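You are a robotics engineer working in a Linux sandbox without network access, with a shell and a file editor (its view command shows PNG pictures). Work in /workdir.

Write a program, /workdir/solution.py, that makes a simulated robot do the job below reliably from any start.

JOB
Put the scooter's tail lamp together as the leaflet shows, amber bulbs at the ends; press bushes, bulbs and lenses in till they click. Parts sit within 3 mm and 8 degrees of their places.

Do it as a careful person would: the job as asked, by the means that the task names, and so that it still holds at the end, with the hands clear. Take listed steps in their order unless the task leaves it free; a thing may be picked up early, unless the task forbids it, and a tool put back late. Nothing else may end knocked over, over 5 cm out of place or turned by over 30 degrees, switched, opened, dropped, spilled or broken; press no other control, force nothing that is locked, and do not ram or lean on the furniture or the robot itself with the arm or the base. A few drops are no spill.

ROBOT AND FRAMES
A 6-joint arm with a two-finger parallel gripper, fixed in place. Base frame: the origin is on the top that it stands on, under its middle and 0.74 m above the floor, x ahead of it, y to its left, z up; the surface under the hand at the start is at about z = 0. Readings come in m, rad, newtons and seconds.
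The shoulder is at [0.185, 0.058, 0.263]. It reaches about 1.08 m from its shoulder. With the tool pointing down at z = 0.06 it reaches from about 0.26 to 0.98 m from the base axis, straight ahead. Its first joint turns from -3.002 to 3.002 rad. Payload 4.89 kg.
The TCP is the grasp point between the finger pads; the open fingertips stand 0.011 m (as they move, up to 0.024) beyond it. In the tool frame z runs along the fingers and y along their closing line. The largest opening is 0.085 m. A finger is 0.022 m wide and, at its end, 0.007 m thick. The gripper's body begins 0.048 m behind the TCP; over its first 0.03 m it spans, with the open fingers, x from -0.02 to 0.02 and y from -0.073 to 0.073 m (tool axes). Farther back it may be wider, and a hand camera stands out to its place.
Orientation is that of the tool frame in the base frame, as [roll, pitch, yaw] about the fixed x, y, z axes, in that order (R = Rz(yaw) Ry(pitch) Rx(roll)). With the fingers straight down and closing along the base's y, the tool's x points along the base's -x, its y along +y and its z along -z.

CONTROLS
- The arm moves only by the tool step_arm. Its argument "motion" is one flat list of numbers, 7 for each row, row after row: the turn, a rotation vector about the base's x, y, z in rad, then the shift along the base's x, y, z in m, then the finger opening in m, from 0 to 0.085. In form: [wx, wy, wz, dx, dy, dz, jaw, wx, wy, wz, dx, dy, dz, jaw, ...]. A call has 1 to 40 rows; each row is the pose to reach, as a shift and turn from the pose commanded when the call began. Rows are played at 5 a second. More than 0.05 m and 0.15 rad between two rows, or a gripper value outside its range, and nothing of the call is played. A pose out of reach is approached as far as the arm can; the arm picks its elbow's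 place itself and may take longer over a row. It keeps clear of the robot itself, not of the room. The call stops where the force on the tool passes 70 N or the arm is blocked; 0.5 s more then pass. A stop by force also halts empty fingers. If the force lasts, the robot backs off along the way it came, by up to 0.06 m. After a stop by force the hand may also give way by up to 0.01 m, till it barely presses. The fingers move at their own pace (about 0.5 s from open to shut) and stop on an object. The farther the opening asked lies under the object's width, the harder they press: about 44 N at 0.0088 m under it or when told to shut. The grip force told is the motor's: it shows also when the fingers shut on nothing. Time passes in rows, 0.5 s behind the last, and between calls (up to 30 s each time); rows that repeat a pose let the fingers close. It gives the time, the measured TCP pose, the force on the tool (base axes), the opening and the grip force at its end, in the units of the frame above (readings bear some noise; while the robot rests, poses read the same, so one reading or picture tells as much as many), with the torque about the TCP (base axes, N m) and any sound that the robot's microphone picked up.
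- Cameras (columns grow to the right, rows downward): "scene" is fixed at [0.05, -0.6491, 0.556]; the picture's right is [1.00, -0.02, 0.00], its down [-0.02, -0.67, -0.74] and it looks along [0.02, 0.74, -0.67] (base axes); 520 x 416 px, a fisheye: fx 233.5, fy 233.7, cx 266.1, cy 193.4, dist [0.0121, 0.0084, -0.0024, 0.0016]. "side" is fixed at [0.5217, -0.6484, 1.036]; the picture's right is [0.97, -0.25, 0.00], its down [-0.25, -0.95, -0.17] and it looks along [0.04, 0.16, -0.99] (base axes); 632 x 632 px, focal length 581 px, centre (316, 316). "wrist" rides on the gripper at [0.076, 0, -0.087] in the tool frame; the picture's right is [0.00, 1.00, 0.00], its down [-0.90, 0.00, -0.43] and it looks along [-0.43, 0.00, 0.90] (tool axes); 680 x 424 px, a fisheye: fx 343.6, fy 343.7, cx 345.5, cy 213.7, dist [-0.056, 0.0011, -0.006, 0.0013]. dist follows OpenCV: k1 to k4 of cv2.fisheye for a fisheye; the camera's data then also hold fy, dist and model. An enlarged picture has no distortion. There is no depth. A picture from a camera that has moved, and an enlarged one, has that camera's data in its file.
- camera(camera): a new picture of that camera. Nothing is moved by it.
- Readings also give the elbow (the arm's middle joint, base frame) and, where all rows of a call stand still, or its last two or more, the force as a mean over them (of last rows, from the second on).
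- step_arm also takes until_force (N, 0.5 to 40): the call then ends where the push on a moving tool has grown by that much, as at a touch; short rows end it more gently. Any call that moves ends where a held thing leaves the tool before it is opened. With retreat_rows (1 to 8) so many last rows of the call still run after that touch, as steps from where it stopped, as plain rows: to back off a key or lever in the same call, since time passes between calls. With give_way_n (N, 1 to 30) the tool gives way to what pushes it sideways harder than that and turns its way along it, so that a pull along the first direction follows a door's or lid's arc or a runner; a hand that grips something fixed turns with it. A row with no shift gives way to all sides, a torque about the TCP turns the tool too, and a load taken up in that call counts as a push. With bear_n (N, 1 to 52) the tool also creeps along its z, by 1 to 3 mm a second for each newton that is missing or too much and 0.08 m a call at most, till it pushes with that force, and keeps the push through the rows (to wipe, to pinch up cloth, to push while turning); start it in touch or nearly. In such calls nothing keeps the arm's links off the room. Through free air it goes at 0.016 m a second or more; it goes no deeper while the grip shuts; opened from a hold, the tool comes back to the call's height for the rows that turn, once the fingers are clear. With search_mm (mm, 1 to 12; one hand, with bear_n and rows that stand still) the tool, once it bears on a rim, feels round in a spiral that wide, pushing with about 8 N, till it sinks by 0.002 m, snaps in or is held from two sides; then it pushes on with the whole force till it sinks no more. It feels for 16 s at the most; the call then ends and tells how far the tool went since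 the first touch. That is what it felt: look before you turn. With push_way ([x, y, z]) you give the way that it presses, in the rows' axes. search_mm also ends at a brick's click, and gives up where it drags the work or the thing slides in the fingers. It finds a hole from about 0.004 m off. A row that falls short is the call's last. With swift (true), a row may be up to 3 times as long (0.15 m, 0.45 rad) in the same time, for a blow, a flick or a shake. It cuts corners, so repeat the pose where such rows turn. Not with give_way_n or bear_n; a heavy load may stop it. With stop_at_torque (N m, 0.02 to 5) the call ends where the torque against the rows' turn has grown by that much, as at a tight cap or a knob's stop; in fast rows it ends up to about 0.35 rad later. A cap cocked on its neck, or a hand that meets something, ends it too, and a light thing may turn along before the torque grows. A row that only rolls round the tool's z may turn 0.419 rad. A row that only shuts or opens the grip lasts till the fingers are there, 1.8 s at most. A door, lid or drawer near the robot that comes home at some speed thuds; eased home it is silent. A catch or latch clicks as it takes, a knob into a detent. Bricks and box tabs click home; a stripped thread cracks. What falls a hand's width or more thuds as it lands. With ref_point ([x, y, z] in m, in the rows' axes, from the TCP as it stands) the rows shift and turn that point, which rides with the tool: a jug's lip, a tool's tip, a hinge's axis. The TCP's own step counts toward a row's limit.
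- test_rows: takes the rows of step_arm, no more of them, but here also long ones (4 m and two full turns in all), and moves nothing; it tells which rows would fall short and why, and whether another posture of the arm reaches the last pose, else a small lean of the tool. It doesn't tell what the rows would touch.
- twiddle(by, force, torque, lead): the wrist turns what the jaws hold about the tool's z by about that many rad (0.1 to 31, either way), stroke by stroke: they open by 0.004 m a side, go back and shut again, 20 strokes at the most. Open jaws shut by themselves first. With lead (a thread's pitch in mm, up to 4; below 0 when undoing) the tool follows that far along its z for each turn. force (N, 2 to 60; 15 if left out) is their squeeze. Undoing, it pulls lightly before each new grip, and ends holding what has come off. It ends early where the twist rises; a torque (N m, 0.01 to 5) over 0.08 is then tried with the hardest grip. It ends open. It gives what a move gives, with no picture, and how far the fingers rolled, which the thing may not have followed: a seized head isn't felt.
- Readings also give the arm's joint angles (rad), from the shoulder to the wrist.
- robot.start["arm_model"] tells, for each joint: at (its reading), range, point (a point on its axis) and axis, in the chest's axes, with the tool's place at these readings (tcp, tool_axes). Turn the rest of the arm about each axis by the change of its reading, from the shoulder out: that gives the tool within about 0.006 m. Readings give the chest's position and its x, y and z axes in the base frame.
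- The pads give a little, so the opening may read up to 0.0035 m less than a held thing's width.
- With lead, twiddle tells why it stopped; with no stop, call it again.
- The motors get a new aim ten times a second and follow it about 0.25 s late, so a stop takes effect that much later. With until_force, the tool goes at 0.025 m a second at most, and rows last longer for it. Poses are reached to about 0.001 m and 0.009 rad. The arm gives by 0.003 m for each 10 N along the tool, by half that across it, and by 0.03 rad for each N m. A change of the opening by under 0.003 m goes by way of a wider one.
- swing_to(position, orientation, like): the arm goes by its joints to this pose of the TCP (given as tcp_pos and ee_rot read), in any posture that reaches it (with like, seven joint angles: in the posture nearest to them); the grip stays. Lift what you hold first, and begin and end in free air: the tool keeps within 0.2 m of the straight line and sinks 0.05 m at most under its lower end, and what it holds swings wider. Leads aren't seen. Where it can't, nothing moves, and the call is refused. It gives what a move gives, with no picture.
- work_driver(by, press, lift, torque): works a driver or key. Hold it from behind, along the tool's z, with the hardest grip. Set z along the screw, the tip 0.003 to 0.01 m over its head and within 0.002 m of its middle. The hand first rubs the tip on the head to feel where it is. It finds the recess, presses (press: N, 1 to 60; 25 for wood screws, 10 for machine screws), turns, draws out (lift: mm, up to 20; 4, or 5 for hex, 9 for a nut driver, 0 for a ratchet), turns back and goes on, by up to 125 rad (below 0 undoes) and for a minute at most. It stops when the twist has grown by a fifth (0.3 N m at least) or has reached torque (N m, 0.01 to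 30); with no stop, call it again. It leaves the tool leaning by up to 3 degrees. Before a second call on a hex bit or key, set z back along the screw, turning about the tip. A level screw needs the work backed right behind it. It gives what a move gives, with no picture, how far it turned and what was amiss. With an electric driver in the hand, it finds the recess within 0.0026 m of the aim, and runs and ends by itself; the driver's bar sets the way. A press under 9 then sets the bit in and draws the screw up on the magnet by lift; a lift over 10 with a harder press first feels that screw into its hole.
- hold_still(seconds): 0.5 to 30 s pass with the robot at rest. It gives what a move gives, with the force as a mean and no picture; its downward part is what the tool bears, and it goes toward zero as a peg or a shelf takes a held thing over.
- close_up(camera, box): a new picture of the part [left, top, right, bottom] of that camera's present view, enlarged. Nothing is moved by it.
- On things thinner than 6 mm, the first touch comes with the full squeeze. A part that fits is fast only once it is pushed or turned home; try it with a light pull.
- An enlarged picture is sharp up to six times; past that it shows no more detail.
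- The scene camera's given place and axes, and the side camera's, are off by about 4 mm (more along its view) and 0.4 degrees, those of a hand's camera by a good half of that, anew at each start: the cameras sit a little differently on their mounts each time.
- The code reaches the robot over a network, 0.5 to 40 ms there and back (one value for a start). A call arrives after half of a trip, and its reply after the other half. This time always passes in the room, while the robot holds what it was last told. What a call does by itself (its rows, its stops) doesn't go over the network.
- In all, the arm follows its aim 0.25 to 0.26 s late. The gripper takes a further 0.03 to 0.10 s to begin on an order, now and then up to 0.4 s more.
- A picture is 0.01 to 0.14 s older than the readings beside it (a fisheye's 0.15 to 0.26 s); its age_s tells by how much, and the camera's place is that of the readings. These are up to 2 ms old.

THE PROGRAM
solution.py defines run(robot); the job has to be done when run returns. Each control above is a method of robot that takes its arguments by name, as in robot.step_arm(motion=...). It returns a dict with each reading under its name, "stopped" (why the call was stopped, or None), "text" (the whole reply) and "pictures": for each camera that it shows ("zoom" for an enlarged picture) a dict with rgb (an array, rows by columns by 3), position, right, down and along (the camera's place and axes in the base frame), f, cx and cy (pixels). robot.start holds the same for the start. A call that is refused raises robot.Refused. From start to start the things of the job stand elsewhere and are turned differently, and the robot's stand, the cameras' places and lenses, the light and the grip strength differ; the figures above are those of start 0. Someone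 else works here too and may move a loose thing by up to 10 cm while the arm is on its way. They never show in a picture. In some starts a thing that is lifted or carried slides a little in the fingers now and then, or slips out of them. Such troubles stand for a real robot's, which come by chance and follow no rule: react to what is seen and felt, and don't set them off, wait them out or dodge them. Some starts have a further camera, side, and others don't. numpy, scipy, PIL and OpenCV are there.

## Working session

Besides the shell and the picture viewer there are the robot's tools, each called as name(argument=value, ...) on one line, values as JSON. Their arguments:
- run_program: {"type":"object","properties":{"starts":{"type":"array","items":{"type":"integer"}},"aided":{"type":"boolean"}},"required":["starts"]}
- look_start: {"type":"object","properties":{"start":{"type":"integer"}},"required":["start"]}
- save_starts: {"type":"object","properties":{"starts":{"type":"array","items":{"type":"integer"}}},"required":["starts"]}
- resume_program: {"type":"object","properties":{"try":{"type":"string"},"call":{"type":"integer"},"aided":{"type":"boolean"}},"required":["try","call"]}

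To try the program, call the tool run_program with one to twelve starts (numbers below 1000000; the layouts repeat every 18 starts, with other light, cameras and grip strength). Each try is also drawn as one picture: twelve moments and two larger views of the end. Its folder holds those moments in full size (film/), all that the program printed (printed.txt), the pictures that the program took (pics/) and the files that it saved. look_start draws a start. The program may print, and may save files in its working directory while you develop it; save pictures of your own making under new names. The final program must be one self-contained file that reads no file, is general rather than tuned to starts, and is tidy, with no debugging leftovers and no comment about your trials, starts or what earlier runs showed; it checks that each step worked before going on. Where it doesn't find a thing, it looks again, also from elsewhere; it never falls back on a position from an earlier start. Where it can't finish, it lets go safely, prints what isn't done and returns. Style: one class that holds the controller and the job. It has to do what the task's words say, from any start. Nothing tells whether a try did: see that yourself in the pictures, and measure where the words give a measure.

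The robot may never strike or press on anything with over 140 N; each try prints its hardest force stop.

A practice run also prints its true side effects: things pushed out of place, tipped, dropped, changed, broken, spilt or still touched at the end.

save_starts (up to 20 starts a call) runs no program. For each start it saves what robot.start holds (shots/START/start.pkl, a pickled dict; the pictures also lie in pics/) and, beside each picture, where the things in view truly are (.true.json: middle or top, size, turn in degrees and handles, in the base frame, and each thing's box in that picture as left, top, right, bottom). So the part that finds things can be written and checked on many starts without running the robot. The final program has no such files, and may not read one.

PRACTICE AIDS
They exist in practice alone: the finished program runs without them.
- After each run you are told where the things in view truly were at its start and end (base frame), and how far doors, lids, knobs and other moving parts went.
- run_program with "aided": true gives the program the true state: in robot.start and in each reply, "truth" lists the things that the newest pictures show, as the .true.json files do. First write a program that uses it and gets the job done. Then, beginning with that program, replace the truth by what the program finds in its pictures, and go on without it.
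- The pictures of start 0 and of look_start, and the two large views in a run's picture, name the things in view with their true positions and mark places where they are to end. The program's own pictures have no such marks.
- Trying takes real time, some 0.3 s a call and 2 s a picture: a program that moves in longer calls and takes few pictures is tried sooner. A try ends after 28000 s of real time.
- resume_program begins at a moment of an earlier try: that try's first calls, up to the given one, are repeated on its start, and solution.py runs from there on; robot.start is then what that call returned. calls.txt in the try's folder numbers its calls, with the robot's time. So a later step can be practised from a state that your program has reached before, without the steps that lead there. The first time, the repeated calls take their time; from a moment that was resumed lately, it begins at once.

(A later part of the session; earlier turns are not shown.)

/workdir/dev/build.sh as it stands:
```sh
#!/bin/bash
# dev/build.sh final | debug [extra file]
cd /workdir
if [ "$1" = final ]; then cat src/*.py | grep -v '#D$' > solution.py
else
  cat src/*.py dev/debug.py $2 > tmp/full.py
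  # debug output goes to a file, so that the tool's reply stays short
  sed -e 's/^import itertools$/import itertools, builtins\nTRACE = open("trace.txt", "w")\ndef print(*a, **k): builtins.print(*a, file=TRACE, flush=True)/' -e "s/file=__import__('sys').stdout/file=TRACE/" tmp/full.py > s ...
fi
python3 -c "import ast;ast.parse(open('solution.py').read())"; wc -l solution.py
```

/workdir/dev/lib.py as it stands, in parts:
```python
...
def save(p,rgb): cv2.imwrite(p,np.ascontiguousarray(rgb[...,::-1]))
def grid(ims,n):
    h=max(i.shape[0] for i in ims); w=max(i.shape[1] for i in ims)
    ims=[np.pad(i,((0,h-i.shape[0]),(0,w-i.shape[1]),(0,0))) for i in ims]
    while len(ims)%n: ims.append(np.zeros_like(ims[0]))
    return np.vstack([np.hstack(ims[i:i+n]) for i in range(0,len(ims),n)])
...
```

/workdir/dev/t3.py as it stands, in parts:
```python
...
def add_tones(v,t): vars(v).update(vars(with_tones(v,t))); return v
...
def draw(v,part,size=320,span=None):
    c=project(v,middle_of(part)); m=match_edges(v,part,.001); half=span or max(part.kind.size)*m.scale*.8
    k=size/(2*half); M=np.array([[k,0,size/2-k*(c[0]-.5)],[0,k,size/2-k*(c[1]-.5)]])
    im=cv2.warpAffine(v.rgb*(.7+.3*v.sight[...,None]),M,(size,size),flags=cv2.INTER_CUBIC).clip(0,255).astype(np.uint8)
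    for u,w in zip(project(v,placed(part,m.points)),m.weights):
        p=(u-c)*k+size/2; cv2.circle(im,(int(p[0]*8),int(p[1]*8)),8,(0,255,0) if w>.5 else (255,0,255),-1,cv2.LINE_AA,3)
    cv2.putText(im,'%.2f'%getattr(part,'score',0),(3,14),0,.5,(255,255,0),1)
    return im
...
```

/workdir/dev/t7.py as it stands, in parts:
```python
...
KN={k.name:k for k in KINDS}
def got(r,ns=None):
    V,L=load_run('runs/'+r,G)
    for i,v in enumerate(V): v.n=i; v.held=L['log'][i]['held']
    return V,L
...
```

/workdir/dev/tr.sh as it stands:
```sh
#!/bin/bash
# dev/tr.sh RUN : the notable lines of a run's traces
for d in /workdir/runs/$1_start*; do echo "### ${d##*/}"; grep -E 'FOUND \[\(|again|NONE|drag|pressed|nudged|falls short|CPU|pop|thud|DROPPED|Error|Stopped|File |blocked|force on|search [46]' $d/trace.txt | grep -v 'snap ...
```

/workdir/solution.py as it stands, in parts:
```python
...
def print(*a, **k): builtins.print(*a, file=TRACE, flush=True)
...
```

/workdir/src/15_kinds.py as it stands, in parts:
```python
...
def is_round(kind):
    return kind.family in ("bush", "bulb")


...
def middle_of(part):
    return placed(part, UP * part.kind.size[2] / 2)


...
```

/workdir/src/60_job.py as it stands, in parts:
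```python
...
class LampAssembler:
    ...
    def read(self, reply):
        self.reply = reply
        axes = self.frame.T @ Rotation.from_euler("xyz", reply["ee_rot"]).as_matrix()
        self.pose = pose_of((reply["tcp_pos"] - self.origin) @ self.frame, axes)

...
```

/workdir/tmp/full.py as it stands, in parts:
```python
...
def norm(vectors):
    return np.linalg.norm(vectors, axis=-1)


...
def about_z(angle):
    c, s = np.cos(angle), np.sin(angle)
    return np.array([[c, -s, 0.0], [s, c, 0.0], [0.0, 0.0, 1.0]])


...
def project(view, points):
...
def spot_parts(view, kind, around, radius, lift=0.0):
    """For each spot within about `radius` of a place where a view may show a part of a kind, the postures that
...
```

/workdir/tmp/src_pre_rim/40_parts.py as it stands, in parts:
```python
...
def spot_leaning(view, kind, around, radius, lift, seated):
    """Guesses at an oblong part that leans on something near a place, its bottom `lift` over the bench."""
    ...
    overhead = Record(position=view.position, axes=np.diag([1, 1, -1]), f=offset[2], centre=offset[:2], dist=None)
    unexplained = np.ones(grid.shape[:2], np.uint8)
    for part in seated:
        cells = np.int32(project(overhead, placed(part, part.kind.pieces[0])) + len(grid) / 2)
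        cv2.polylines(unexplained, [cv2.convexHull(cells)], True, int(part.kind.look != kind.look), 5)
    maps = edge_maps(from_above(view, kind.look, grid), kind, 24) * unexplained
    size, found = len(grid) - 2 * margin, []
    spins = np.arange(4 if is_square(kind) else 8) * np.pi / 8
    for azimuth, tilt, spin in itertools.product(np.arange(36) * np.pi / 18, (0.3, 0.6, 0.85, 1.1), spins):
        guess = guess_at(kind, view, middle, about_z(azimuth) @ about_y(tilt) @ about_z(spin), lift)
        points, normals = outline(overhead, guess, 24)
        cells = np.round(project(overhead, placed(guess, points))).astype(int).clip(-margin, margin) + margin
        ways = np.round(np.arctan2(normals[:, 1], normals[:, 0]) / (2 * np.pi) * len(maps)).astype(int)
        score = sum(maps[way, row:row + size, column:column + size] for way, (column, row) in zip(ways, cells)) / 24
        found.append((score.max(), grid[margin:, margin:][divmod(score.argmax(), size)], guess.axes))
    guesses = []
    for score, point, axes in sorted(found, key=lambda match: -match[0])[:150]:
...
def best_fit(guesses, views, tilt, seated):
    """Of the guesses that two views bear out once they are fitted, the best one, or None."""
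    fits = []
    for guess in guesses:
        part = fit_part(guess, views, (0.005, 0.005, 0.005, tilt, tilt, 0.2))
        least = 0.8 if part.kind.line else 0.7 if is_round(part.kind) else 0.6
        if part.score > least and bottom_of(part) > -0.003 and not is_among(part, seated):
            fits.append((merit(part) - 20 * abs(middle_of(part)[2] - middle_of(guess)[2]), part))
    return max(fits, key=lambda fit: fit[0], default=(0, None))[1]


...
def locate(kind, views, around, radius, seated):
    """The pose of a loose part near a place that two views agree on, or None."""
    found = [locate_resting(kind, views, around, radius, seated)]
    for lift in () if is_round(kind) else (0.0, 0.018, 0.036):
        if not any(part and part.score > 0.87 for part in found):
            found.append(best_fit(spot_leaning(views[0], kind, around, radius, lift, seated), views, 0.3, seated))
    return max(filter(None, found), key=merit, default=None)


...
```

View /workdir/tmp/a.png

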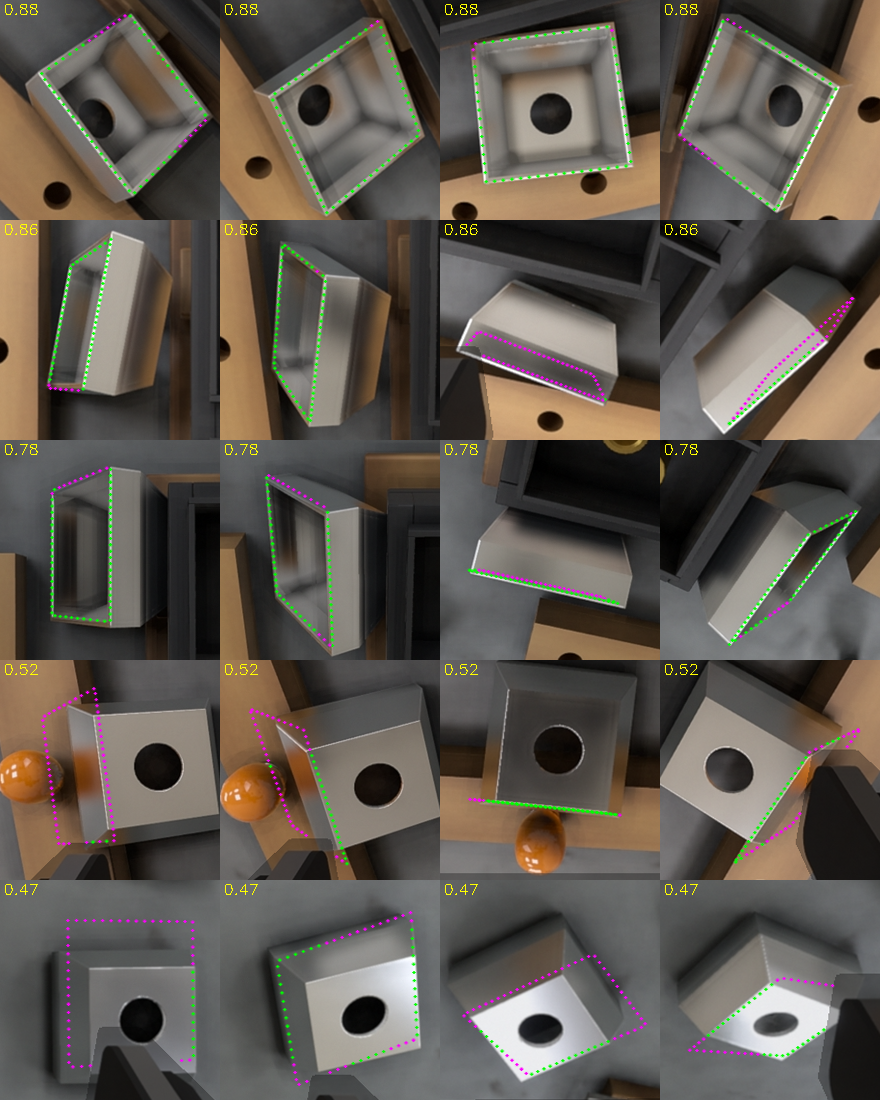

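```bash
cd /workdir && python3 - <<'E'
def sub(path, old, new, n=1):
    s=open(path).read(); assert s.count(old)==n, (old, s.count(old)); open(path,'w').write(s.replace(old,new))
P='src/40_parts.py'
sub(P,'''        least = 0.8 if part.kind.line else 0.7 if is_round(part.kind) else 0.6
''','''        least = (0.75 if max(part.scores) > 0.87 else 0.8) if part.kind.line else 0.7 if is_round(part.kind) else 0.6
''')
sub(P,'''            found.append(best_fit(spot_leaning(views[0], kind, around, radius, lift, seated), views, 0.3, seated))
''','''            guesses = [guess for view in views for guess in spot_leaning(view, kind, around, radius, lift, seated)]
            found.append(best_fit(guesses, views, 0.3, seated))
''')
E
grep -B1 -A4 "DROPPED square refl" runs/039_start6/trace.txt | cut -c1-150 | tail -7; OMP_NUM_THREADS=1 timeout 570 python3 dev/t33.py
```

```text
--
  grip [ 0.  -0.5  0.1] 0.0467 15.0 held [ 0.1  0.  28.7]
  DROPPED square reflector at [ 54. -28.  54.] 0.0423
square reflector: it slipped out of the fingers; trying again
   examined NONE [53, 54] [([-81.0, 0.0, 33.0], 0), ([17.0, -60.0, 22.0], 62)]
   examined NONE [53, 55] [([-81.0, 0.0, 33.0], 0), ([17.0, -60.0, 22.0], 62)]
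   examined NONE [53, 56] [([-81.0, 0.0, 33.0], 0), ([17.0, -60.0, 22.0], 62)]
039_start0 47 square reflector [ 24. -83.  21.] tilt 154 was NONE [None, None, None]
039_start1 60 long reflector [-135.   -5.   33.] tilt 43 was NONE ['0.94 err 1.3 t43', '0.94 err 1.4 t44', '0.88 err 1.2 t43']
039_start3 54 square reflector [-209.   21.   10.] tilt 180 was NONE [None, None, None]
039_start5 122 long reflector [-110.  -54.   42.] tilt 24 was found ['0.95 err 2.0 t24']
039_start6 53 square reflector [ 17. -60.  22.] tilt 62 was NONE [None, None, None]
039_start7 43 square reflector [-91. -52.  22.] tilt 58 was NONE ['0.76 err 2.6 t58', None, None]
040_start1 47 square reflector [-83. -66.  20.] tilt 37 was NONE ['0.87 err 1.1 t38', '0.88 err 1.3 t38', '0.86 err 1.0 t38']
040_start12 30 square reflector [-51. -72.  23.] tilt 32 was NONE ['0.93 err 1.5 t34', '0.87 err 1.3 t33', '0.81 err 1.4 t33']
040_start12 78 long reflector [-80. -44.  39.] tilt 50 was NONE ['0.76 err 0.9 t50', None, None]
040_start3 58 long reflector [-135.  -86.   21.] tilt 16 was found ['0.96 err 0.6 t16']
040_start5 51 square reflector [-46. -66.  27.] tilt 27 was found ['0.91 err 1.4 t27']
040_start6 43 square reflector [ 17. -65.  21.] tilt 34 was NONE ['0.76 err 1.6 t35', '0.77 err 1.9 t35', None]
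040_start7 44 square reflector [  7. -68.  20.] tilt 34 was found ['0.84 err 0.9 t36']
```

```bash
cd /workdir && sed -i 's/(0.3, 0.6, 0.85, 1.1), spins)/(0.3, 0.6, 0.85, 1.1, 1.3), spins)/' src/40_parts.py && OMP_NUM_THREADS=1 timeout 570 python3 dev/t33.py | cut -c1-150 | grep NONE; dev/build.sh final; python3 dev/lint.py | grep -v "shadows\|unused local"; awk 'length>120{print FILENAME": "FNR}' solution.py; dev/build.sh debug
```

```text
039_start0 47 square reflector [ 24. -83.  21.] tilt 154 was NONE [None, None, None]
039_start1 60 long reflector [-135.   -5.   33.] tilt 43 was NONE ['0.94 err 1.3 t43', '0.94 err 1.4 t44', '0.88 err 1.2 t43']
039_start3 54 square reflector [-209.   21.   10.] tilt 180 was NONE [None, None, None]
039_start6 53 square reflector [ 17. -60.  22.] tilt 62 was NONE ['0.82 err 1.4 t62', None, None]
039_start7 43 square reflector [-91. -52.  22.] tilt 58 was NONE ['0.76 err 2.6 t58', None, None]
040_start1 47 square reflector [-83. -66.  20.] tilt 37 was NONE ['0.87 err 1.1 t38', '0.88 err 1.3 t38', '0.86 err 1.0 t38']
040_start12 30 square reflector [-51. -72.  23.] tilt 32 was NONE ['0.93 err 1.5 t34', '0.87 err 1.3 t33', '0.81 err 1.4 t33']
040_start12 78 long reflector [-80. -44.  39.] tilt 50 was NONE ['0.76 err 0.9 t50', None, None]
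040_start6 43 square reflector [ 17. -65.  21.] tilt 34 was NONE ['0.76 err 1.6 t35', '0.77 err 1.9 t35', None]
1692 solution.py
unused __init__
unused run
long 2
solution.py: 315
solution.py: 320
1777 solution.py
```

run_program(starts=[87,88,89,90,91,92,93,94,95])

```text
start 87: the program ran to its end; ended at 670 s after 582 calls; force stops 0; side effects: none; picture: runs/041_start87/film.png
truly, at the start (base frame, m): square reflector middle [0.394, -0.167, 0.012], turned -88.0 degrees; square grey seal middle [0.554, -0.113, 0.011], turned -48.0 degrees; long reflector middle [0.48, -0.251, 0.012], turned -93.0 degrees; long grey seal middle [0.7, -0.242, 0.011], turned -44.0 degrees; square reflector middle [0.353, -0.386, 0.012], turned -50.0 degrees; square grey seal middle [0.619, -0.169, 0.011], turned -46.0 degrees; amber lens middle [0.777, -0.343, 0.014], turned -97.0 degrees; amber flasher bulb middle [0.556, -0.361, 0.017], turned 17.0 degrees; red lens middle [0.825, -0.502, 0.014], turned -78.0 degrees; clear stop bulb middle [0.647, -0.538, 0.017], turned 135.0 degrees; clear stop bulb middle [0.471, -0.48, 0.017], turned 43.0 degrees; amber lens middle [0.736, -0.665, 0.014], turned -4.0 degrees; amber flasher bulb middle [0.673, -0.593, 0.017], turned 81.0 degrees; blue mounting bush middle [0.617, -0.413, 0.009], turned -172.0 degrees; blue mounting bush middle [0.602, -0.59, 0.009], turned 60.0 degrees; black pickup middle [0.437, -0.015, 0.014], turned -37.0 degrees
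truly, at the end (base frame, m): square reflector middle [0.706, -0.426, 0.032], turned -45.0 degrees; square grey seal middle [0.707, -0.426, 0.036], turned -45.0 degrees; long reflector middle [0.649, -0.369, 0.032], turned -45.0 degrees; long grey seal middle [0.649, -0.369, 0.036], turned -45.0 degrees; square reflector middle [0.592, -0.311, 0.032], turned -135.0 degrees; square grey seal middle [0.592, -0.312, 0.036], turned -45.0 degrees; amber lens middle [0.592, -0.312, 0.051], turned -45.0 degrees; amber flasher bulb middle [0.592, -0.312, 0.04], turned -58.0 degrees; red lens middle [0.649, -0.369, 0.051], turned -45.0 degrees; clear stop bulb middle [0.635, -0.355, 0.04], turned 165.0 degrees; clear stop bulb middle [0.663, -0.383, 0.04], turned 58.0 degrees; amber lens middle [0.707, -0.426, 0.051], turned -45.0 degrees; amber flasher bulb middle [0.707, -0.426, 0.04], turned 20.0 degrees; blue mounting bush middle [0.639, -0.292, 0.024], turned 9.0 degrees; blue mounting bush middle [0.726, -0.379, 0.024], turned 90.0 degrees; bulb holder block middle [0.579, -0.44, 0.009], turned -45.0 degrees

start 88: the program ran to its end; ended at 705 s after 607 calls; force stops 0; side effects: none; picture: runs/041_start88/film.png
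truly, at the start (base frame, m): square reflector middle [0.347, -0.279, 0.012], turned -90.0 degrees; square grey seal middle [0.444, -0.014, 0.011], turned -23.0 degrees; long reflector middle [0.41, -0.151, 0.012], turned 123.0 degrees; long grey seal middle [0.622, -0.166, 0.011], turned -50.0 degrees; square reflector middle [0.357, -0.073, 0.012], turned 67.0 degrees; square grey seal middle [0.507, -0.095, 0.011], turned -70.0 degrees; amber lens middle [0.618, -0.484, 0.014], turned 143.0 degrees; amber flasher bulb middle [0.53, -0.324, 0.017], turned -14.0 degrees; red lens middle [0.753, -0.436, 0.014], turned 146.0 degrees; clear stop bulb middle [0.521, -0.501, 0.017], turned 138.0 degrees; clear stop bulb middle [0.433, -0.268, 0.017], turned 90.0 degrees; amber lens middle [0.585, -0.612, 0.014], turned 64.0 degrees; amber flasher bulb middle [0.469, -0.486, 0.017], turned -135.0 degrees; blue mounting bush middle [0.91, -0.397, 0.009], turned -108.0 degrees; blue mounting bush middle [0.677, -0.527, 0.009], turned -78.0 degrees; bulb holder block middle [0.508, -0.369, 0.009], turned -45.0 degrees
truly, at the end (base frame, m): square reflector middle [0.521, -0.241, 0.032], turned 45.0 degrees; square grey seal middle [0.636, -0.356, 0.036], turned -45.0 degrees; long reflector middle [0.578, -0.298, 0.032], turned 135.0 degrees; long grey seal middle [0.578, -0.298, 0.036], turned -45.0 degrees; square reflector middle [0.635, -0.356, 0.032], turned 45.0 degrees; square grey seal middle [0.521, -0.241, 0.035], turned -45.0 degrees; amber lens middle [0.521, -0.241, 0.051], turned 135.0 degrees; amber flasher bulb middle [0.521, -0.241, 0.04], turned -104.0 degrees; red lens middle [0.578, -0.298, 0.051], turned 135.0 degrees; clear stop bulb middle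 [0.564, -0.284, 0.04], turned 153.0 degrees; clear stop bulb middle [0.593, -0.313, 0.04], turned 105.0 degrees; amber lens middle [0.636, -0.356, 0.051], turned -45.0 degrees; amber flasher bulb middle [0.636, -0.356, 0.04], turned -120.0 degrees; blue mounting bush middle [0.655, -0.309, 0.024], turned 177.0 degrees; blue mounting bush middle [0.568, -0.221, 0.024], turned -63.0 degrees; bulb holder block middle [0.508, -0.369, 0.009], turned -45.0 degrees

start 89: the program ran to its end; ended at 800 s after 718 calls; force stops 0; side effects: none; picture: runs/041_start89/film.png
truly, at the start (base frame, m): square reflector middle [0.431, -0.193, 0.012], turned 176.0 degrees; square grey seal middle [0.641, -0.063, 0.011], turned -37.0 degrees; long reflector middle [0.58, -0.177, 0.012], turned 43.0 degrees; long grey seal middle [0.828, -0.229, 0.011], turned -47.0 degrees; square reflector middle [0.454, -0.358, 0.012], turned 143.0 degrees; square grey seal middle [0.73, -0.141, 0.011], turned -66.0 degrees; amber lens middle [0.872, -0.486, 0.014], turned -47.0 degrees; amber flasher bulb middle [0.589, -0.45, 0.017], turned 0.0 degrees; red lens middle [0.749, -0.572, 0.014], turned 128.0 degrees; clear stop bulb middle [0.655, -0.459, 0.017], turned 72.0 degrees; clear stop bulb middle [0.618, -0.238, 0.017], turned -116.0 degrees; amber lens middle [0.627, -0.524, 0.014], turned -120.0 degrees; amber flasher bulb middle [0.708, -0.43, 0.023], turned -46.0 degrees; blue mounting bush middle [0.878, -0.609, 0.009], turned -132.0 degrees; blue mounting bush middle [0.891, -0.315, 0.009], turned -63.0 degrees; black pickup middle [0.543, 0.02, 0.014], turned -37.0 degrees
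truly, at the end (base frame, m): square reflector middle [0.813, -0.391, 0.032], turned -135.0 degrees; square grey seal middle [0.813, -0.39, 0.036], turned -45.0 degrees; long reflector middle [0.755, -0.334, 0.032], turned 135.0 degrees; long grey seal middle [0.756, -0.333, 0.035], turned -45.0 degrees; square reflector middle [0.698, -0.276, 0.032], turned 45.0 degrees; square grey seal middle [0.698, -0.276, 0.036], turned -45.0 degrees; amber lens middle [0.698, -0.276, 0.051], turned -45.0 degrees; amber flasher bulb middle [0.813, -0.391, 0.04], turned 76.0 degrees; red lens middle [0.755, -0.333, 0.051], turned 135.0 degrees; clear stop bulb middle [0.741, -0.319, 0.04], turned 86.0 degrees; clear stop bulb middle [0.769, -0.348, 0.04], turned -116.0 degrees; amber lens middle [0.813, -0.391, 0.051], turned -45.0 degrees; amber flasher bulb middle [0.698, -0.276, 0.04], turned -31.0 degrees; blue mounting bush middle [0.745, -0.256, 0.024], turned 165.0 degrees; blue mounting bush middle [0.832, -0.344, 0.024], turned -180.0 degrees; bulb holder block middle [0.69, -0.412, 0.009], turned -46.0 degrees

start 90: the program ran to its end; ended at 632 s after 565 calls; force stops 0; side effects: none; picture: runs/041_start90/film.png
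truly, at the start (base frame, m): square reflector middle [0.46, -0.466, 0.012], turned -14.0 degrees; square grey seal middle [0.505, -0.057, 0.011], turned -14.0 degrees; long reflector middle [0.393, -0.214, 0.012], turned -109.0 degrees; long grey seal middle [0.68, -0.22, 0.011], turned -36.0 degrees; square reflector middle [0.351, -0.344, 0.012], turned 4.0 degrees; square grey seal middle [0.554, -0.139, 0.011], turned -43.0 degrees; amber lens middle [0.683, -0.668, 0.014], turned -165.0 degrees; amber flasher bulb middle [0.496, -0.203, 0.017], turned -151.0 degrees; red lens middle [0.739, -0.507, 0.014], turned -34.0 degrees; clear stop bulb middle [0.625, -0.426, 0.017], turned -146.0 degrees; clear stop bulb middle [0.443, -0.293, 0.017], turned -49.0 degrees; amber lens middle [0.562, -0.583, 0.014], turned -76.0 degrees; amber flasher bulb middle [0.542, -0.429, 0.023], turned -50.0 degrees; blue mounting bush middle [0.805, -0.318, 0.009], turned 121.0 degrees; blue mounting bush middle [0.822, -0.498, 0.009], turned -174.0 degrees
truly, at the end (base frame, m): square reflector middle [0.556, -0.276, 0.032], turned 135.0 degrees; square grey seal middle [0.671, -0.391, 0.035], turned -45.0 degrees; long reflector middle [0.614, -0.334, 0.032], turned -45.0 degrees; long grey seal middle [0.614, -0.334, 0.035], turned -45.0 degrees; square reflector middle [0.671, -0.391, 0.032], turned 45.0 degrees; square grey seal middle [0.556, -0.277, 0.036], turned -45.0 degrees; amber lens middle [0.671, -0.391, 0.051], turned -135.0 degrees; amber flasher bulb middle [0.671, -0.391, 0.04], turned -152.0 degrees; red lens middle [0.614, -0.334, 0.051], turned -45.0 degrees; clear stop bulb middle [0.6, -0.32, 0.04], turned 138.0 degrees; clear stop bulb middle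 [0.628, -0.348, 0.04], turned -34.0 degrees; amber lens middle [0.556, -0.276, 0.051], turned -135.0 degrees; amber flasher bulb middle [0.556, -0.276, 0.04], turned -44.0 degrees; blue mounting bush middle [0.691, -0.344, 0.024], turned 76.0 degrees; blue mounting bush middle [0.603, -0.257, 0.024], turned 157.0 degrees; bulb holder block middle [0.526, -0.41, 0.009], turned -50.0 degrees

start 91: the program ran to its end; ended at 715 s after 498 calls; force stops 0; side effects: none; picture: runs/041_start91/film.png
truly, at the start (base frame, m): square reflector middle [0.287, -0.229, 0.012], turned -104.0 degrees; square grey seal middle [0.526, -0.081, 0.011], turned -73.0 degrees; long reflector middle [0.456, -0.192, 0.012], turned 137.0 degrees; long grey seal middle [0.708, -0.246, 0.011], turned -50.0 degrees; square reflector middle [0.431, -0.273, 0.012], turned 120.0 degrees; square grey seal middle [0.608, -0.171, 0.011], turned -45.0 degrees; amber lens middle [0.635, -0.632, 0.014], turned -48.0 degrees; amber flasher bulb middle [0.537, -0.458, 0.017], turned 155.0 degrees; red lens middle [0.806, -0.517, 0.014], turned -49.0 degrees; clear stop bulb middle [0.691, -0.534, 0.017], turned 61.0 degrees; clear stop bulb middle [0.449, -0.389, 0.017], turned 162.0 degrees; amber lens middle [0.757, -0.599, 0.014], turned -16.0 degrees; amber flasher bulb middle [0.658, -0.573, 0.017], turned -76.0 degrees; blue mounting bush middle [0.864, -0.486, 0.009], turned -35.0 degrees; blue mounting bush middle [0.596, -0.526, 0.009], turned 79.0 degrees; black pickup middle [0.437, -0.015, 0.014], turned -37.0 degrees
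truly, at the end (base frame, m): square reflector middle [0.706, -0.426, 0.032], turned -46.0 degrees; square grey seal middle [0.526, -0.081, 0.011], turned -73.0 degrees; long reflector middle [0.565, -0.229, 0.015], turned 87.0 degrees; long grey seal middle [0.708, -0.246, 0.011], turned -50.0 degrees; square reflector middle [0.592, -0.311, 0.032], turned -135.0 degrees; square grey seal middle [0.613, -0.167, 0.011], turned -45.0 degrees; amber lens middle [0.635, -0.632, 0.014], turned -48.0 degrees; amber flasher bulb middle [0.537, -0.458, 0.017], turned 155.0 degrees; red lens middle [0.842, -0.558, 0.014], turned -49.0 degrees; clear stop bulb middle [0.691, -0.534, 0.017], turned 61.0 degrees; clear stop bulb middle [0.449, -0.389, 0.017], turned 162.0 degrees; amber lens middle [0.757, -0.599, 0.014], turned -16.0 degrees; amber flasher bulb middle [0.658, -0.573, 0.017], turned -76.0 degrees; blue mounting bush middle [0.726, -0.379, 0.024], turned -76.0 degrees; blue mounting bush middle [0.639, -0.292, 0.024], turned 154.0 degrees; bulb holder block middle [0.579, -0.44, 0.009], turned -45.0 degrees

start 92: the program ran to its end; ended at 811 s after 716 calls; force stops 0; side effects: none; picture: runs/041_start92/film.png
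truly, at the start (base frame, m): square reflector middle [0.47, -0.273, 0.012], turned 45.0 degrees; square grey seal middle [0.544, -0.074, 0.011], turned -63.0 degrees; long reflector middle [0.389, -0.46, 0.012], turned -133.0 degrees; long grey seal middle [0.751, -0.229, 0.011], turned -46.0 degrees; square reflector middle [0.369, -0.25, 0.012], turned 135.0 degrees; square grey seal middle [0.626, -0.149, 0.011], turned -16.0 degrees; amber lens middle [0.511, -0.476, 0.014], turned 59.0 degrees; amber flasher bulb middle [0.661, -0.418, 0.023], turned -48.0 degrees; red lens middle [0.897, -0.502, 0.014], turned -45.0 degrees; clear stop bulb middle [0.735, -0.555, 0.017], turned 151.0 degrees; clear stop bulb middle [0.558, -0.371, 0.017], turned 75.0 degrees; amber lens middle [0.737, -0.638, 0.014], turned 128.0 degrees; amber flasher bulb middle [0.694, -0.455, 0.023], turned -48.0 degrees; blue mounting bush middle [0.806, -0.519, 0.009], turned -119.0 degrees; blue mounting bush middle [0.987, -0.443, 0.009], turned -66.0 degrees; black pickup middle [0.472, 0.02, 0.014], turned -37.0 degrees
truly, at the end (base frame, m): square reflector middle [0.627, -0.277, 0.032], turned -45.0 degrees; square grey seal middle [0.742, -0.391, 0.036], turned -45.0 degrees; long reflector middle [0.684, -0.333, 0.032], turned -45.0 degrees; long grey seal middle [0.684, -0.334, 0.036], turned -45.0 degrees; square reflector middle [0.742, -0.391, 0.032], turned 135.0 degrees; square grey seal middle [0.628, -0.276, 0.036], turned -45.0 degrees; amber lens middle [0.627, -0.276, 0.051], turned 45.0 degrees; amber flasher bulb middle [0.627, -0.276, 0.04], turned -33.0 degrees; red lens middle [0.685, -0.333, 0.051], turned -45.0 degrees; clear stop bulb middle [0.67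, -0.319, 0.04], turned 76.0 degrees; clear stop bulb middle [0.699, -0.348, 0.04], turned 90.0 degrees; amber lens middle [0.742, -0.391, 0.051], turned 45.0 degrees; amber flasher bulb middle [0.742, -0.391, 0.04], turned -33.0 degrees; blue mounting bush middle [0.674, -0.256, 0.024], turned -59.0 degrees; blue mounting bush middle [0.762, -0.344, 0.024], turned -36.0 degrees; bulb holder block middle [0.677, -0.436, 0.009], turned -48.0 degrees

start 93: the program ran to its end; ended at 743 s after 685 calls; force stops 0; side effects: none; picture: runs/041_start93/film.png
truly, at the start (base frame, m): square reflector middle [0.504, -0.141, 0.012], turned -148.0 degrees; square grey seal middle [0.439, -0.084, 0.011], turned -77.0 degrees; long reflector middle [0.441, -0.209, 0.012], turned 46.0 degrees; long grey seal middle [0.747, -0.229, 0.011], turned -43.0 degrees; square reflector middle [0.336, -0.212, 0.012], turned 25.0 degrees; square grey seal middle [0.621, -0.09, 0.011], turned -70.0 degrees; amber lens middle [0.727, -0.455, 0.014], turned -53.0 degrees; amber flasher bulb middle [0.499, -0.259, 0.017], turned 166.0 degrees; red lens middle [0.855, -0.485, 0.014], turned 162.0 degrees; clear stop bulb middle [0.618, -0.5, 0.017], turned -16.0 degrees; clear stop bulb middle [0.463, -0.359, 0.017], turned 38.0 degrees; amber lens middle [0.534, -0.621, 0.014], turned 154.0 degrees; amber flasher bulb middle [0.552, -0.479, 0.017], turned -92.0 degrees; blue mounting bush middle [0.579, -0.428, 0.009], turned -67.0 degrees; blue mounting bush middle [0.824, -0.389, 0.009], turned 32.0 degrees
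truly, at the end (base frame, m): square reflector middle [0.592, -0.241, 0.032], turned 135.0 degrees; square grey seal middle [0.706, -0.356, 0.036], turned -45.0 degrees; long reflector middle [0.65, -0.298, 0.032], turned 135.0 degrees; long grey seal middle [0.649, -0.297, 0.036], turned -45.0 degrees; square reflector middle [0.706, -0.355, 0.032], turned 45.0 degrees; square grey seal middle [0.592, -0.241, 0.036], turned -45.0 degrees; amber lens middle [0.592, -0.241, 0.051], turned -45.0 degrees; amber flasher bulb middle [0.592, -0.241, 0.04], turned -179.0 degrees; red lens middle [0.649, -0.298, 0.051], turned 135.0 degrees; clear stop bulb middle [0.635, -0.284, 0.04], turned -1.0 degrees; clear stop bulb middle [0.663, -0.312, 0.04], turned 54.0 degrees; amber lens middle [0.707, -0.355, 0.051], turned -135.0 degrees; amber flasher bulb middle [0.707, -0.355, 0.04], turned -77.0 degrees; blue mounting bush middle [0.639, -0.221, 0.024], turned -38.0 degrees; blue mounting bush middle [0.726, -0.309, 0.024], turned -134.0 degrees; bulb holder block middle [0.579, -0.369, 0.009], turned -45.0 degrees

start 94: the program ran to its end; ended at 681 s after 596 calls; force stops 0; side effects: none; picture: runs/041_start94/film.png
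truly, at the start (base frame, m): square reflector middle [0.452, -0.371, 0.012], turned -29.0 degrees; square grey seal middle [0.518, -0.106, 0.011], turned -76.0 degrees; long reflector middle [0.424, -0.239, 0.012], turned 95.0 degrees; long grey seal middle [0.699, -0.254, 0.011], turned -42.0 degrees; square reflector middle [0.634, 0.029, 0.012], turned 77.0 degrees; square grey seal middle [0.633, -0.183, 0.011], turned -47.0 degrees; amber lens middle [0.693, -0.542, 0.014], turned 53.0 degrees; amber flasher bulb middle [0.583, -0.417, 0.023], turned -50.0 degrees; red lens middle [0.813, -0.484, 0.014], turned -139.0 degrees; clear stop bulb middle [0.452, -0.553, 0.017], turned 58.0 degrees; clear stop bulb middle [0.506, -0.478, 0.017], turned -141.0 degrees; amber lens middle [0.756, -0.634, 0.014], turned -66.0 degrees; amber flasher bulb middle [0.548, -0.46, 0.017], turned -130.0 degrees; blue mounting bush middle [0.758, -0.317, 0.009], turned 41.0 degrees; blue mounting bush middle [0.81, -0.321, 0.009], turned 137.0 degrees; seal rest middle [0.633, -0.183, 0.005], turned -47.0 degrees
truly, at the end (base frame, m): square reflector middle [0.592, -0.311, 0.032], turned 135.0 degrees; square grey seal middle [0.706, -0.426, 0.035], turned -45.0 degrees; long reflector middle [0.649, -0.368, 0.032], turned 135.0 degrees; long grey seal middle [0.65, -0.369, 0.035], turned -45.0 degrees; square grey seal middle [0.592, -0.311, 0.036], turned -45.0 degrees; amber lens middle [0.592, -0.312, 0.051], turned 135.0 degrees; amber flasher bulb middle [0.592, -0.312, 0.04], turned -35.0 degrees; red lens middle [0.649, -0.369, 0.051], turned -45.0 degrees; clear stop bulb middle [0.663, -0.383, 0.04], turned 104.0 degrees; clear stop bulb middle [0.635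, -0.355, 0.04], turned -126.0 degrees; amber lens middle [0.707, -0.426, 0.051], turned -135.0 degrees; amber flasher bulb middle [0.707, -0.426, 0.04], turned -115.0 degrees; blue mounting bush middle [0.639, -0.292, 0.024], turned 85.0 degrees; blue mounting bush middle [0.726, -0.379, 0.024], turned 122.0 degrees; bulb holder block middle [0.599, -0.436, 0.009], turned -49.0 degrees; seal rest middle [0.699, -0.254, 0.005], turned -42.0 degrees

start 95: the program ran to its end; ended at 920 s after 826 calls; force stops 0; side effects: none; picture: runs/041_start95/film.png
truly, at the start (base frame, m): square reflector middle [0.509, -0.384, 0.012], turned 32.0 degrees; square grey seal middle [0.623, -0.106, 0.011], turned -28.0 degrees; long reflector middle [0.576, -0.256, 0.012], turned 35.0 degrees; long grey seal middle [0.825, -0.246, 0.011], turned -45.0 degrees; square reflector middle [0.418, -0.421, 0.012], turned -112.0 degrees; square grey seal middle [0.697, -0.15, 0.011], turned -47.0 degrees; amber lens middle [0.589, -0.485, 0.014], turned -131.0 degrees; amber flasher bulb middle [0.67, -0.384, 0.023], turned -59.0 degrees; red lens middle [0.878, -0.479, 0.014], turned -129.0 degrees; clear stop bulb middle [0.654, -0.536, 0.017], turned -71.0 degrees; clear stop bulb middle [0.596, -0.321, 0.017], turned -11.0 degrees; amber lens middle [0.846, -0.667, 0.014], turned 108.0 degrees; amber flasher bulb middle [0.696, -0.426, 0.023], turned -59.0 degrees; blue mounting bush middle [0.855, -0.427, 0.009], turned 44.0 degrees; blue mounting bush middle [0.929, -0.331, 0.009], turned 18.0 degrees; bulb holder block middle [0.683, -0.405, 0.009], turned -59.0 degrees
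truly, at the end (base frame, m): square reflector middle [0.698, -0.276, 0.032], turned 45.0 degrees; square grey seal middle [0.813, -0.391, 0.036], turned -45.0 degrees; long reflector middle [0.755, -0.333, 0.032], turned 135.0 degrees; long grey seal middle [0.755, -0.334, 0.035], turned -45.0 degrees; square reflector middle [0.812, -0.391, 0.032], turned -135.0 degrees; square grey seal middle [0.698, -0.276, 0.036], turned -45.0 degrees; amber lens middle [0.698, -0.276, 0.051], turned -135.0 degrees; amber flasher bulb middle [0.698, -0.276, 0.04], turned -44.0 degrees; red lens middle [0.755, -0.334, 0.051], turned 135.0 degrees; clear stop bulb middle [0.741, -0.32, 0.04], turned -86.0 degrees; clear stop bulb middle [0.769, -0.348, 0.04], turned 5.0 degrees; amber lens middle [0.812, -0.391, 0.051], turned 135.0 degrees; amber flasher bulb middle [0.812, -0.391, 0.04], turned -44.0 degrees; blue mounting bush middle [0.832, -0.344, 0.024], turned -15.0 degrees; blue mounting bush middle [0.745, -0.257, 0.024], turned -26.0 degrees; bulb holder block middle [0.684, -0.405, 0.009], turned -59.0 degrees
```

```bash
cd /workdir; dev/tr.sh 041 130 8; grep -A40 "== long reflector" runs/041_start91/trace.txt | cut -c1-160 | head -30; tail -3 runs/041_start91/trace.txt | cut -c1-200
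```

```text
### 041_start87
FOUND [('clear bulb', np.float64(0.54))] 16
CPU 61 s, 359 moves, 111 pictures ['350908', '275008']
### 041_start88
FOUND [('amber bulb', np.float64(0.51))] 16
CPU 53 s, 383 moves, 107 pictures ['336240', '261260']
### 041_start89
long reflector: it slipped out of the fingers; trying again
CPU 65 s, 450 moves, 130 pictures ['347556', '273608']
### 041_start90
FOUND [('clear bulb', np.float64(0.57))] 17
  nudged [-2.8 -0.3 -0. ] [ -2.7  -0.5 -21.3] [-0.4, -0.3, 2.5]
CPU 55 s, 345 moves, 105 pictures ['337020', '261740']
### 041_start91
FOUND [('clear bulb', np.float64(0.69))] 17
long reflector: a move ended early; trying again
long reflector: it slipped out of the fingers; trying again
   examined NONE [67, 68] []
   examined NONE [67, 69] []
   examined NONE [67, 70] []
   examined NONE [90, 91] []
   examined NONE [90, 92] []
### 041_start92
red lens: it is no longer where it was; trying again
CPU 72 s, 450 moves, 130 pictures ['351208', '276236']
### 041_start93
FOUND [('clear bulb', np.float64(0.5)), ('clear bulb', np.float64(0.55)), ('clear bulb', np.float64(0.63)), ('clear bulb', np.floa
long reflector: it slipped out of the fingers; trying again
  nudged [-2.8  0.1 -0. ] [ -3.3   0.6 -22.7] [-0.2, -0.2, 2.4]
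CPU 62 s, 437 moves, 118 pictures ['344484', '266732']
### 041_start94
FOUND [('clear bulb', np.float64(0.63)), ('amber bulb', np.float64(0.51)), ('clear bulb', np.float64(0.52))] 18
CPU 60 s, 372 moves, 107 pictures ['334900', '257968']
### 041_start95
FOUND [('amber bulb', np.float64(0.79))] 16
square reflector: it slipped out of the fingers; trying again
  drag [ 0.193 -0.018  0.066  5.76   0.25   0.   ] [-0.016 -0.058  0.   ]
  drag [ 0.185 -0.056  0.066  6.021  0.25   0.   ] [-0.03  -0.052  0.   ]
CPU 76 s, 524 moves, 143 pictures ['348336', '270304']
== long reflector 0 320.1
   (call 260)
   examined [63, 64] [-262.3  -11.8   12. ] z [0. 0. 1.] [0.99 0.99]  
  grasp  [-0.262 -0.012  0.041  0.041 -0.     0.   ] 0.06 1.77
   pregrasp [65] [-262.3  -12.    12. ] z [0. 0. 1.] [0.93] moved [-0.  -0.2  0. ] 
  grip [-0.1  0.4  0.8] 0.0469 24.7 held [-0.2  0.  29.5]
     [337 s]  stopped in row 8: the held thing left the tool; the commande 0.0454
long reflector: a move ended early; trying again
   inhand 66 | 0.05 [ 0.1 -0.   0. ] [-0. -0. -0.] | 0.10 [-2.  -0.  -0.5] [-0.  11.8  0. ] 
long reflector: it slipped out of the fingers; trying again
   examined NONE [67, 68] []
   examined NONE [67, 69] []
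   examined NONE [67, 70] []
   examined NONE [90, 91] []
   examined NONE [90, 92] []
   examined NONE [90, 93] []
   examined NONE [94, 95] []
   examined NONE [94, 96] []
   examined NONE [94, 97] []
   examined NONE [98, 99] []
   examined NONE [98, 100] []
   examined NONE [98, 101] []
   examined NONE [102, 103] []
   examined NONE [102, 104] []
   examined NONE [102, 105] []
   examined NONE [106, 107] []
   examined NONE [106, 108] []
   examined NONE [106, 109] []
   examined NONE [110, 111] []
   examined NONE [110, 112] []
   examined NONE [118, 121] []
Stopped: no long reflector was found. Not in place: long reflector, amber bulb, amber bulb, clear bulb, clear bulb, square seal, square seal, long seal, amber lens, amber lens, red lens
CPU 240 s, 229 moves, 138 pictures ['351004', '276472']
```

```bash
cd /workdir && grep -n "left the tool" runs/0[2-4]*_start*/trace.txt | cut -c1-150 | tail -22; cat > dev/t35.py <<'E'
import sys,time; sys.path.insert(0,'dev')
from t7 import *
V,L=got('041_start91'); k=KN['long reflector']; I=[]
c=(np.array([0.565,-0.229,0.015])-L['middle'])@about_z(L['yaw']); print(c*1e3)
for v in V[66:]:
    px=project(v,c)
    if (px<60).any() or (px>np.array(v.rgb.shape[1::-1])-60).any(): continue
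    v=add_tones(v,L['tint'])
    fs=[f[0] for f in spot_parts(v,k,c,.05)]
    print(v.n,round(norm(v.position-c),2),[((middle_of(f)*1e3).round().tolist(),round(float(f.score),2)) for f in fs])
    I.append(draw(v,fs[0] if fs else Record(kind=k,position=c-[0,0,.012],axes=np.eye(3)),280))
save('tmp/a.png',grid(I[:8],4))
E
OMP_NUM_THREADS=1 python3 dev/t35.py
```

```text
runs/024_start0/trace.txt:61:     [422 s]  stopped in row 8: the held thing left the tool; the commande 0.0108
runs/025_start3/trace.txt:17:     [158 s]  stopped in row 11: the held thing left the tool; the command 0.0101
runs/028_start37/trace.txt:59:     [338 s]  stopped in row 8: the held thing left the tool; the commande 0.0424
runs/028_start37/trace.txt:66:     [364 s]  stopped in row 2: the held thing left the tool; the commande 0.0452
runs/032_start60/trace.txt:32:     [240 s]  stopped in row 3: the held thing left the tool; the commande 0.0423
runs/036_start67/trace.txt:59:     [323 s]  stopped in row 7: the held thing left the tool; the commande 0.0417
runs/038_start78/trace.txt:97:     [481 s]  stopped in row 9: the held thing left the tool; the commande 0.0548
runs/038_start84/trace.txt:9:     [115 s]  stopped in row 13: the held thing left the tool; the command 0.0083
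runs/039_start5/trace.txt:431:     [1861 s]  stopped in row 1: the held thing left the tool; the commande 0.0504
runs/040_start1/trace.txt:103:     [603 s]  stopped in row 3: the held thing left the tool; the commande 0.0553
runs/040_start12/trace.txt:130:     [708 s]  stopped in row 4: the held thing left the tool; the commande 0.0002
runs/040_start5/trace.txt:113:     [542 s]  stopped in row 3: the held thing left the tool; the commande 0.0002
runs/041_start91/trace.txt:59:     [337 s]  stopped in row 8: the held thing left the tool; the commande 0.0454
runs/041_start93/trace.txt:52:     [284 s]  stopped in row 8: the held thing left the tool; the commande 0.0417
[-158.79   39.27   15.09]
66 0.2 []
69 0.32 []
70 0.31 []
71 0.35 []
72 0.36 []
73 0.31 []
74 0.31 []
75 0.35 []
78 0.35 []
82 0.34 []
83 0.36 []
88 0.33 []
91 0.32 []
94 0.23 []
95 0.2 []
101 0.32 []
110 0.23 []
111 0.2 []
112 0.2 []
113 0.24 []
115 0.29 []
123 0.26 []
124 0.27 []
133 0.29 []
135 0.35 []
```

View /workdir/tmp/a.png

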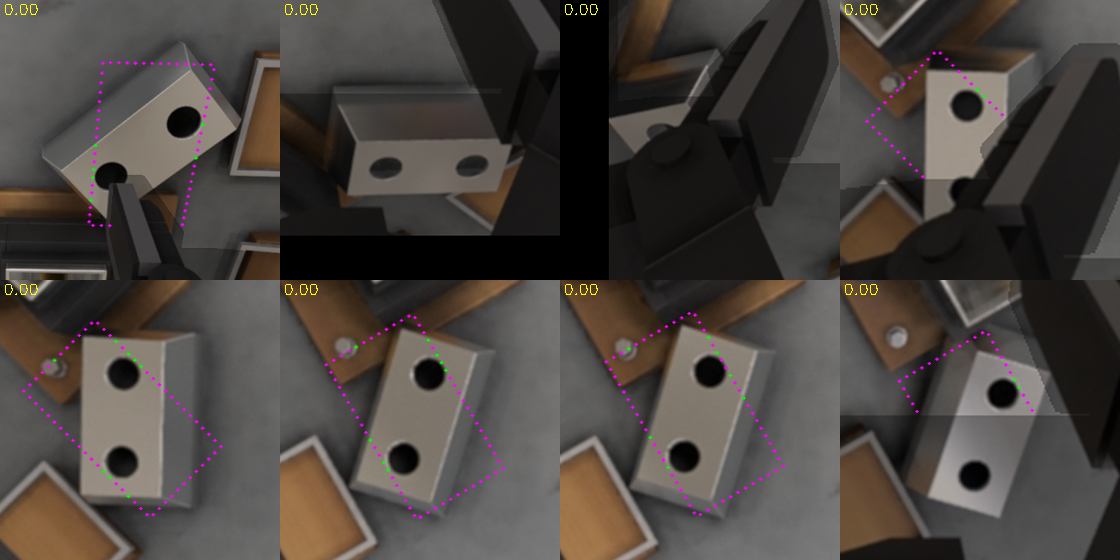

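```bash
cd /workdir && cat > dev/slides.py <<'E'
import glob,re,sys,collections
n=collections.Counter()
for f in sorted(sum((glob.glob('runs/%s_start*/trace.txt'%p) for p in sys.argv[1:]),[])):
    for sec in open(f).read().split('\n== ')[1:]:
        name=' '.join(sec.split()[:2]); n[name.split()[1]]+=sec.count('  grip ')
        if 'slipped' in sec: print(f[5:-10],name,'OUT')
        for m in re.finditer(r'inhand \d+ \| (\S+) \[.*?\] \[.*?\] \| (\S+) (\[.*?\]) (\[.*?\])',sec):
            if float(m[2])>float(m[1])+.21 and float(m[2])>.6: print(f[5:-10],name,m[1],m[2],m[3],m[4])
print(n)
E
python3 dev/slides.py 027 028 032 036 038 041; grep -h -A9 "== .*reflector" runs/041_start87/trace.txt runs/041_start88/trace.txt | grep "inhand\|lowered\|search\|seat" | cut -c1-140 | head -14
```

```text
027_start35 red lens 0.40 0.94 [0.6 0.2 4.9] [0.  0.2 0. ]
027_start39 clear bulb 0.42 0.67 [-0.4 -0.5 -0. ] [-0.1  0.9  0. ]
027_start41 clear bulb 0.60 0.88 [ 0.6 -0.5 -0.4] [-0.1  2.5 -0. ]
027_start41 amber lens 0.31 0.85 [0.5 0.  5.1] [0.  2.2 0. ]
027_start41 amber lens 0.66 0.90 [-0.5  0.   0.1] [-0.  -1.2  0.1]
027_start43 square seal 0.62 0.88 [ 1.3 -0.2 -0.8] [ 0.  -0.8 -0. ]
027_start47 blue bush 0.62 0.93 [-0.7 -0.2 -2.8] [0.  0.5 0. ]
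027_start47 blue bush 0.67 0.89 [-0.8 -0.  -2.2] [-0.  -5.8 -0. ]
027_start52 clear bulb 0.41 0.83 [ 0.2 -0.1 -2.8] [-0.  3.  0.]
028_start30 amber lens 0.66 0.89 [-0.5  0.3  0.3] [ 0.   2.8 -0. ]
028_start36 amber lens 0.64 0.90 [ 0.4 -0.4 -0.2] [ 0.   1.8 -0.1]
028_start37 blue bush 0.62 0.90 [-1.5 -0.4  1.8] [-0.  -5.3  0. ]
028_start37 long reflector OUT
028_start37 long reflector 0.67 0.92 [-0.1 -0.1 -1.3] [-0.1 -0.3  0.1]
032_start57 square reflector OUT
032_start57 red lens 0.65 0.91 [-0.2  0.3  1.4] [0.  2.1 0.2]
032_start58 long seal 0.57 0.85 [ 0.8 -0.6  0.3] [ 0.1  0.  -0.2]
032_start60 square reflector OUT
032_start60 amber lens 0.34 0.85 [-0.5  0.3  4. ] [0.  2.7 0.1]
032_start60 amber lens 0.58 0.83 [-1.9  0.2  1.9] [ 0.  -0.6 -0. ]
032_start60 red lens 0.60 0.81 [0.  0.2 2.2] [-0.  -0.5 -0.1]
032_start62 amber lens 0.61 0.83 [-0.7  0.2  0.9] [-0.1  1.2  0.1]
032_start62 amber lens 0.50 0.88 [-0.1  0.1  5.7] [-0.   1.2 -0. ]
032_start62 red lens 0.55 0.78 [-1.6 -0.   1.7] [-0.   0.1 -0. ]
032_start64 blue bush 0.68 0.90 [-2.6 -0.4  2.3] [-0.  -4.2  0. ]
032_start64 square reflector OUT
032_start64 amber lens 0.68 0.92 [-0.7 -0.4 -0.1] [ 0.1  1.7 -0.1]
032_start64 red lens 0.53 0.77 [-0.1 -0.6  0.3] [-0.  -0.5 -0.2]
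036_start67 long reflector OUT
036_start70 amber lens 0.67 0.90 [ 0.2 -0.   0.6] [0.  1.9 0. ]
036_start71 amber lens 0.62 0.89 [-0.8  0.3  1. ] [-0.   0.3  0.1]
036_start72 amber lens 0.57 0.84 [ 0.1 -0.2  1. ] [-0.   1.1 -0.1]
038_start78 blue bush 0.55 0.89 [-1.   0.6  0.8] [ 0.  -4.1 -0. ]
038_start78 square seal OUT
038_start79 red lens 0.38 0.92 [0.3 0.1 5.3] [ 0.   0.9 -0.1]
038_start82 amber lens 0.72 0.93 [-0.6 -0.1  0.3] [0.  1.8 0. ]
038_start84 blue bush OUT
038_start84 long seal 0.55 0.89 [-1.2  0.2  0.9] [-0.1 -0.6  0.1]
038_start86 amber lens 0.16 0.90 [-0.2 -0.1  8.4] [-0.1  3.6  0. ]
041_start89 blue bush 0.57 0.84 [-1.2  0.6  0.9] [ 0.  -3.4  0. ]
041_start89 long reflector OUT
041_start90 square reflector 0.54 0.98 [-0.1  0.1  2.5] [ 0.1  0.2 -0.1]
041_start90 amber lens 0.59 0.88 [-0.9 -0.   1.1] [ 0.1  2.  -0. ]
041_start91 long reflector OUT
041_start93 long reflector OUT
041_start95 square reflector OUT
Counter({'bulb': 217, 'lens': 197, 'reflector': 184, 'bush': 152, 'seal': 144})
   inhand 46 | 0.86 [-0.1  0.  -0. ] [ 0. -0.  0.] | 0.91 [ 0.2  0.1 -0.5] [-0.  -0.2  0. ] 
  lowered to [ 0.5 -0.4 14.2] [0.3, -0.2, 0.1]
  search 2 from [ 0.5 -0.4 14.2] to [0.4 0.3 0.8] 2 [1.3, 0.0, 0.5] 0.0472 stopped in row 8: it sank and 
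   seat [47, 48] [-81.2   0.   32.1] z [0. 0. 1.] [1. 1.] moved [-0.2  0.   0.1] 
   inhand 52 | 0.90 [0.3 0.1 0. ] [ 0.  0. -0.] | 0.93 [0.1 0.2 0.2] [ 0.1 -0.1 -0.1] 
  lowered to [-0.2  0.3 14.2] [-0.1, 0.1, -0.8]
  search 2 from [-0.2  0.3 14.2] to [-0.3 -0.   0. ] 2 [0.3, 0.4, 0.9] 0.0469 stopped in row 8: it sank and 
   seat [53, 54] [80.6 -0.3 32.3] z [0. 0. 1.] [1. 1.] moved [-0.4 -0.3  0.3] 
   inhand 58 | 0.91 [-0.2  0.2 -0. ] [ 0.  0. -0.] | 0.94 [ 0.1  0.2 -0.5] [ 0.1  0.3 -0.1] 
  lowered to [-0.2  0.4 11.1] [1.0, -0.1, 0.0]
  search 2 from [-0.2  0.4 11.1] to [-0.  -0.4  1.4] 2 [0.4, -0.1, 0.7] 0.0469 stopped in row 8: it sank and 
   seat [59, 60] [ 0.1 -0.3 32.3] z [0. 0. 1.] [1. 1.] moved [ 0.1 -0.3  0.3] 
   inhand 42 | 0.89 [ 0.8  0.  -0. ] [-0. -0.  0.] | 0.90 [ 0.8  0.  -0.1] [-0.  -0.1  0.1] 
  lowered to [ 0.4 -0.2  3.3] [0.3, 0.5, 0.2]
```

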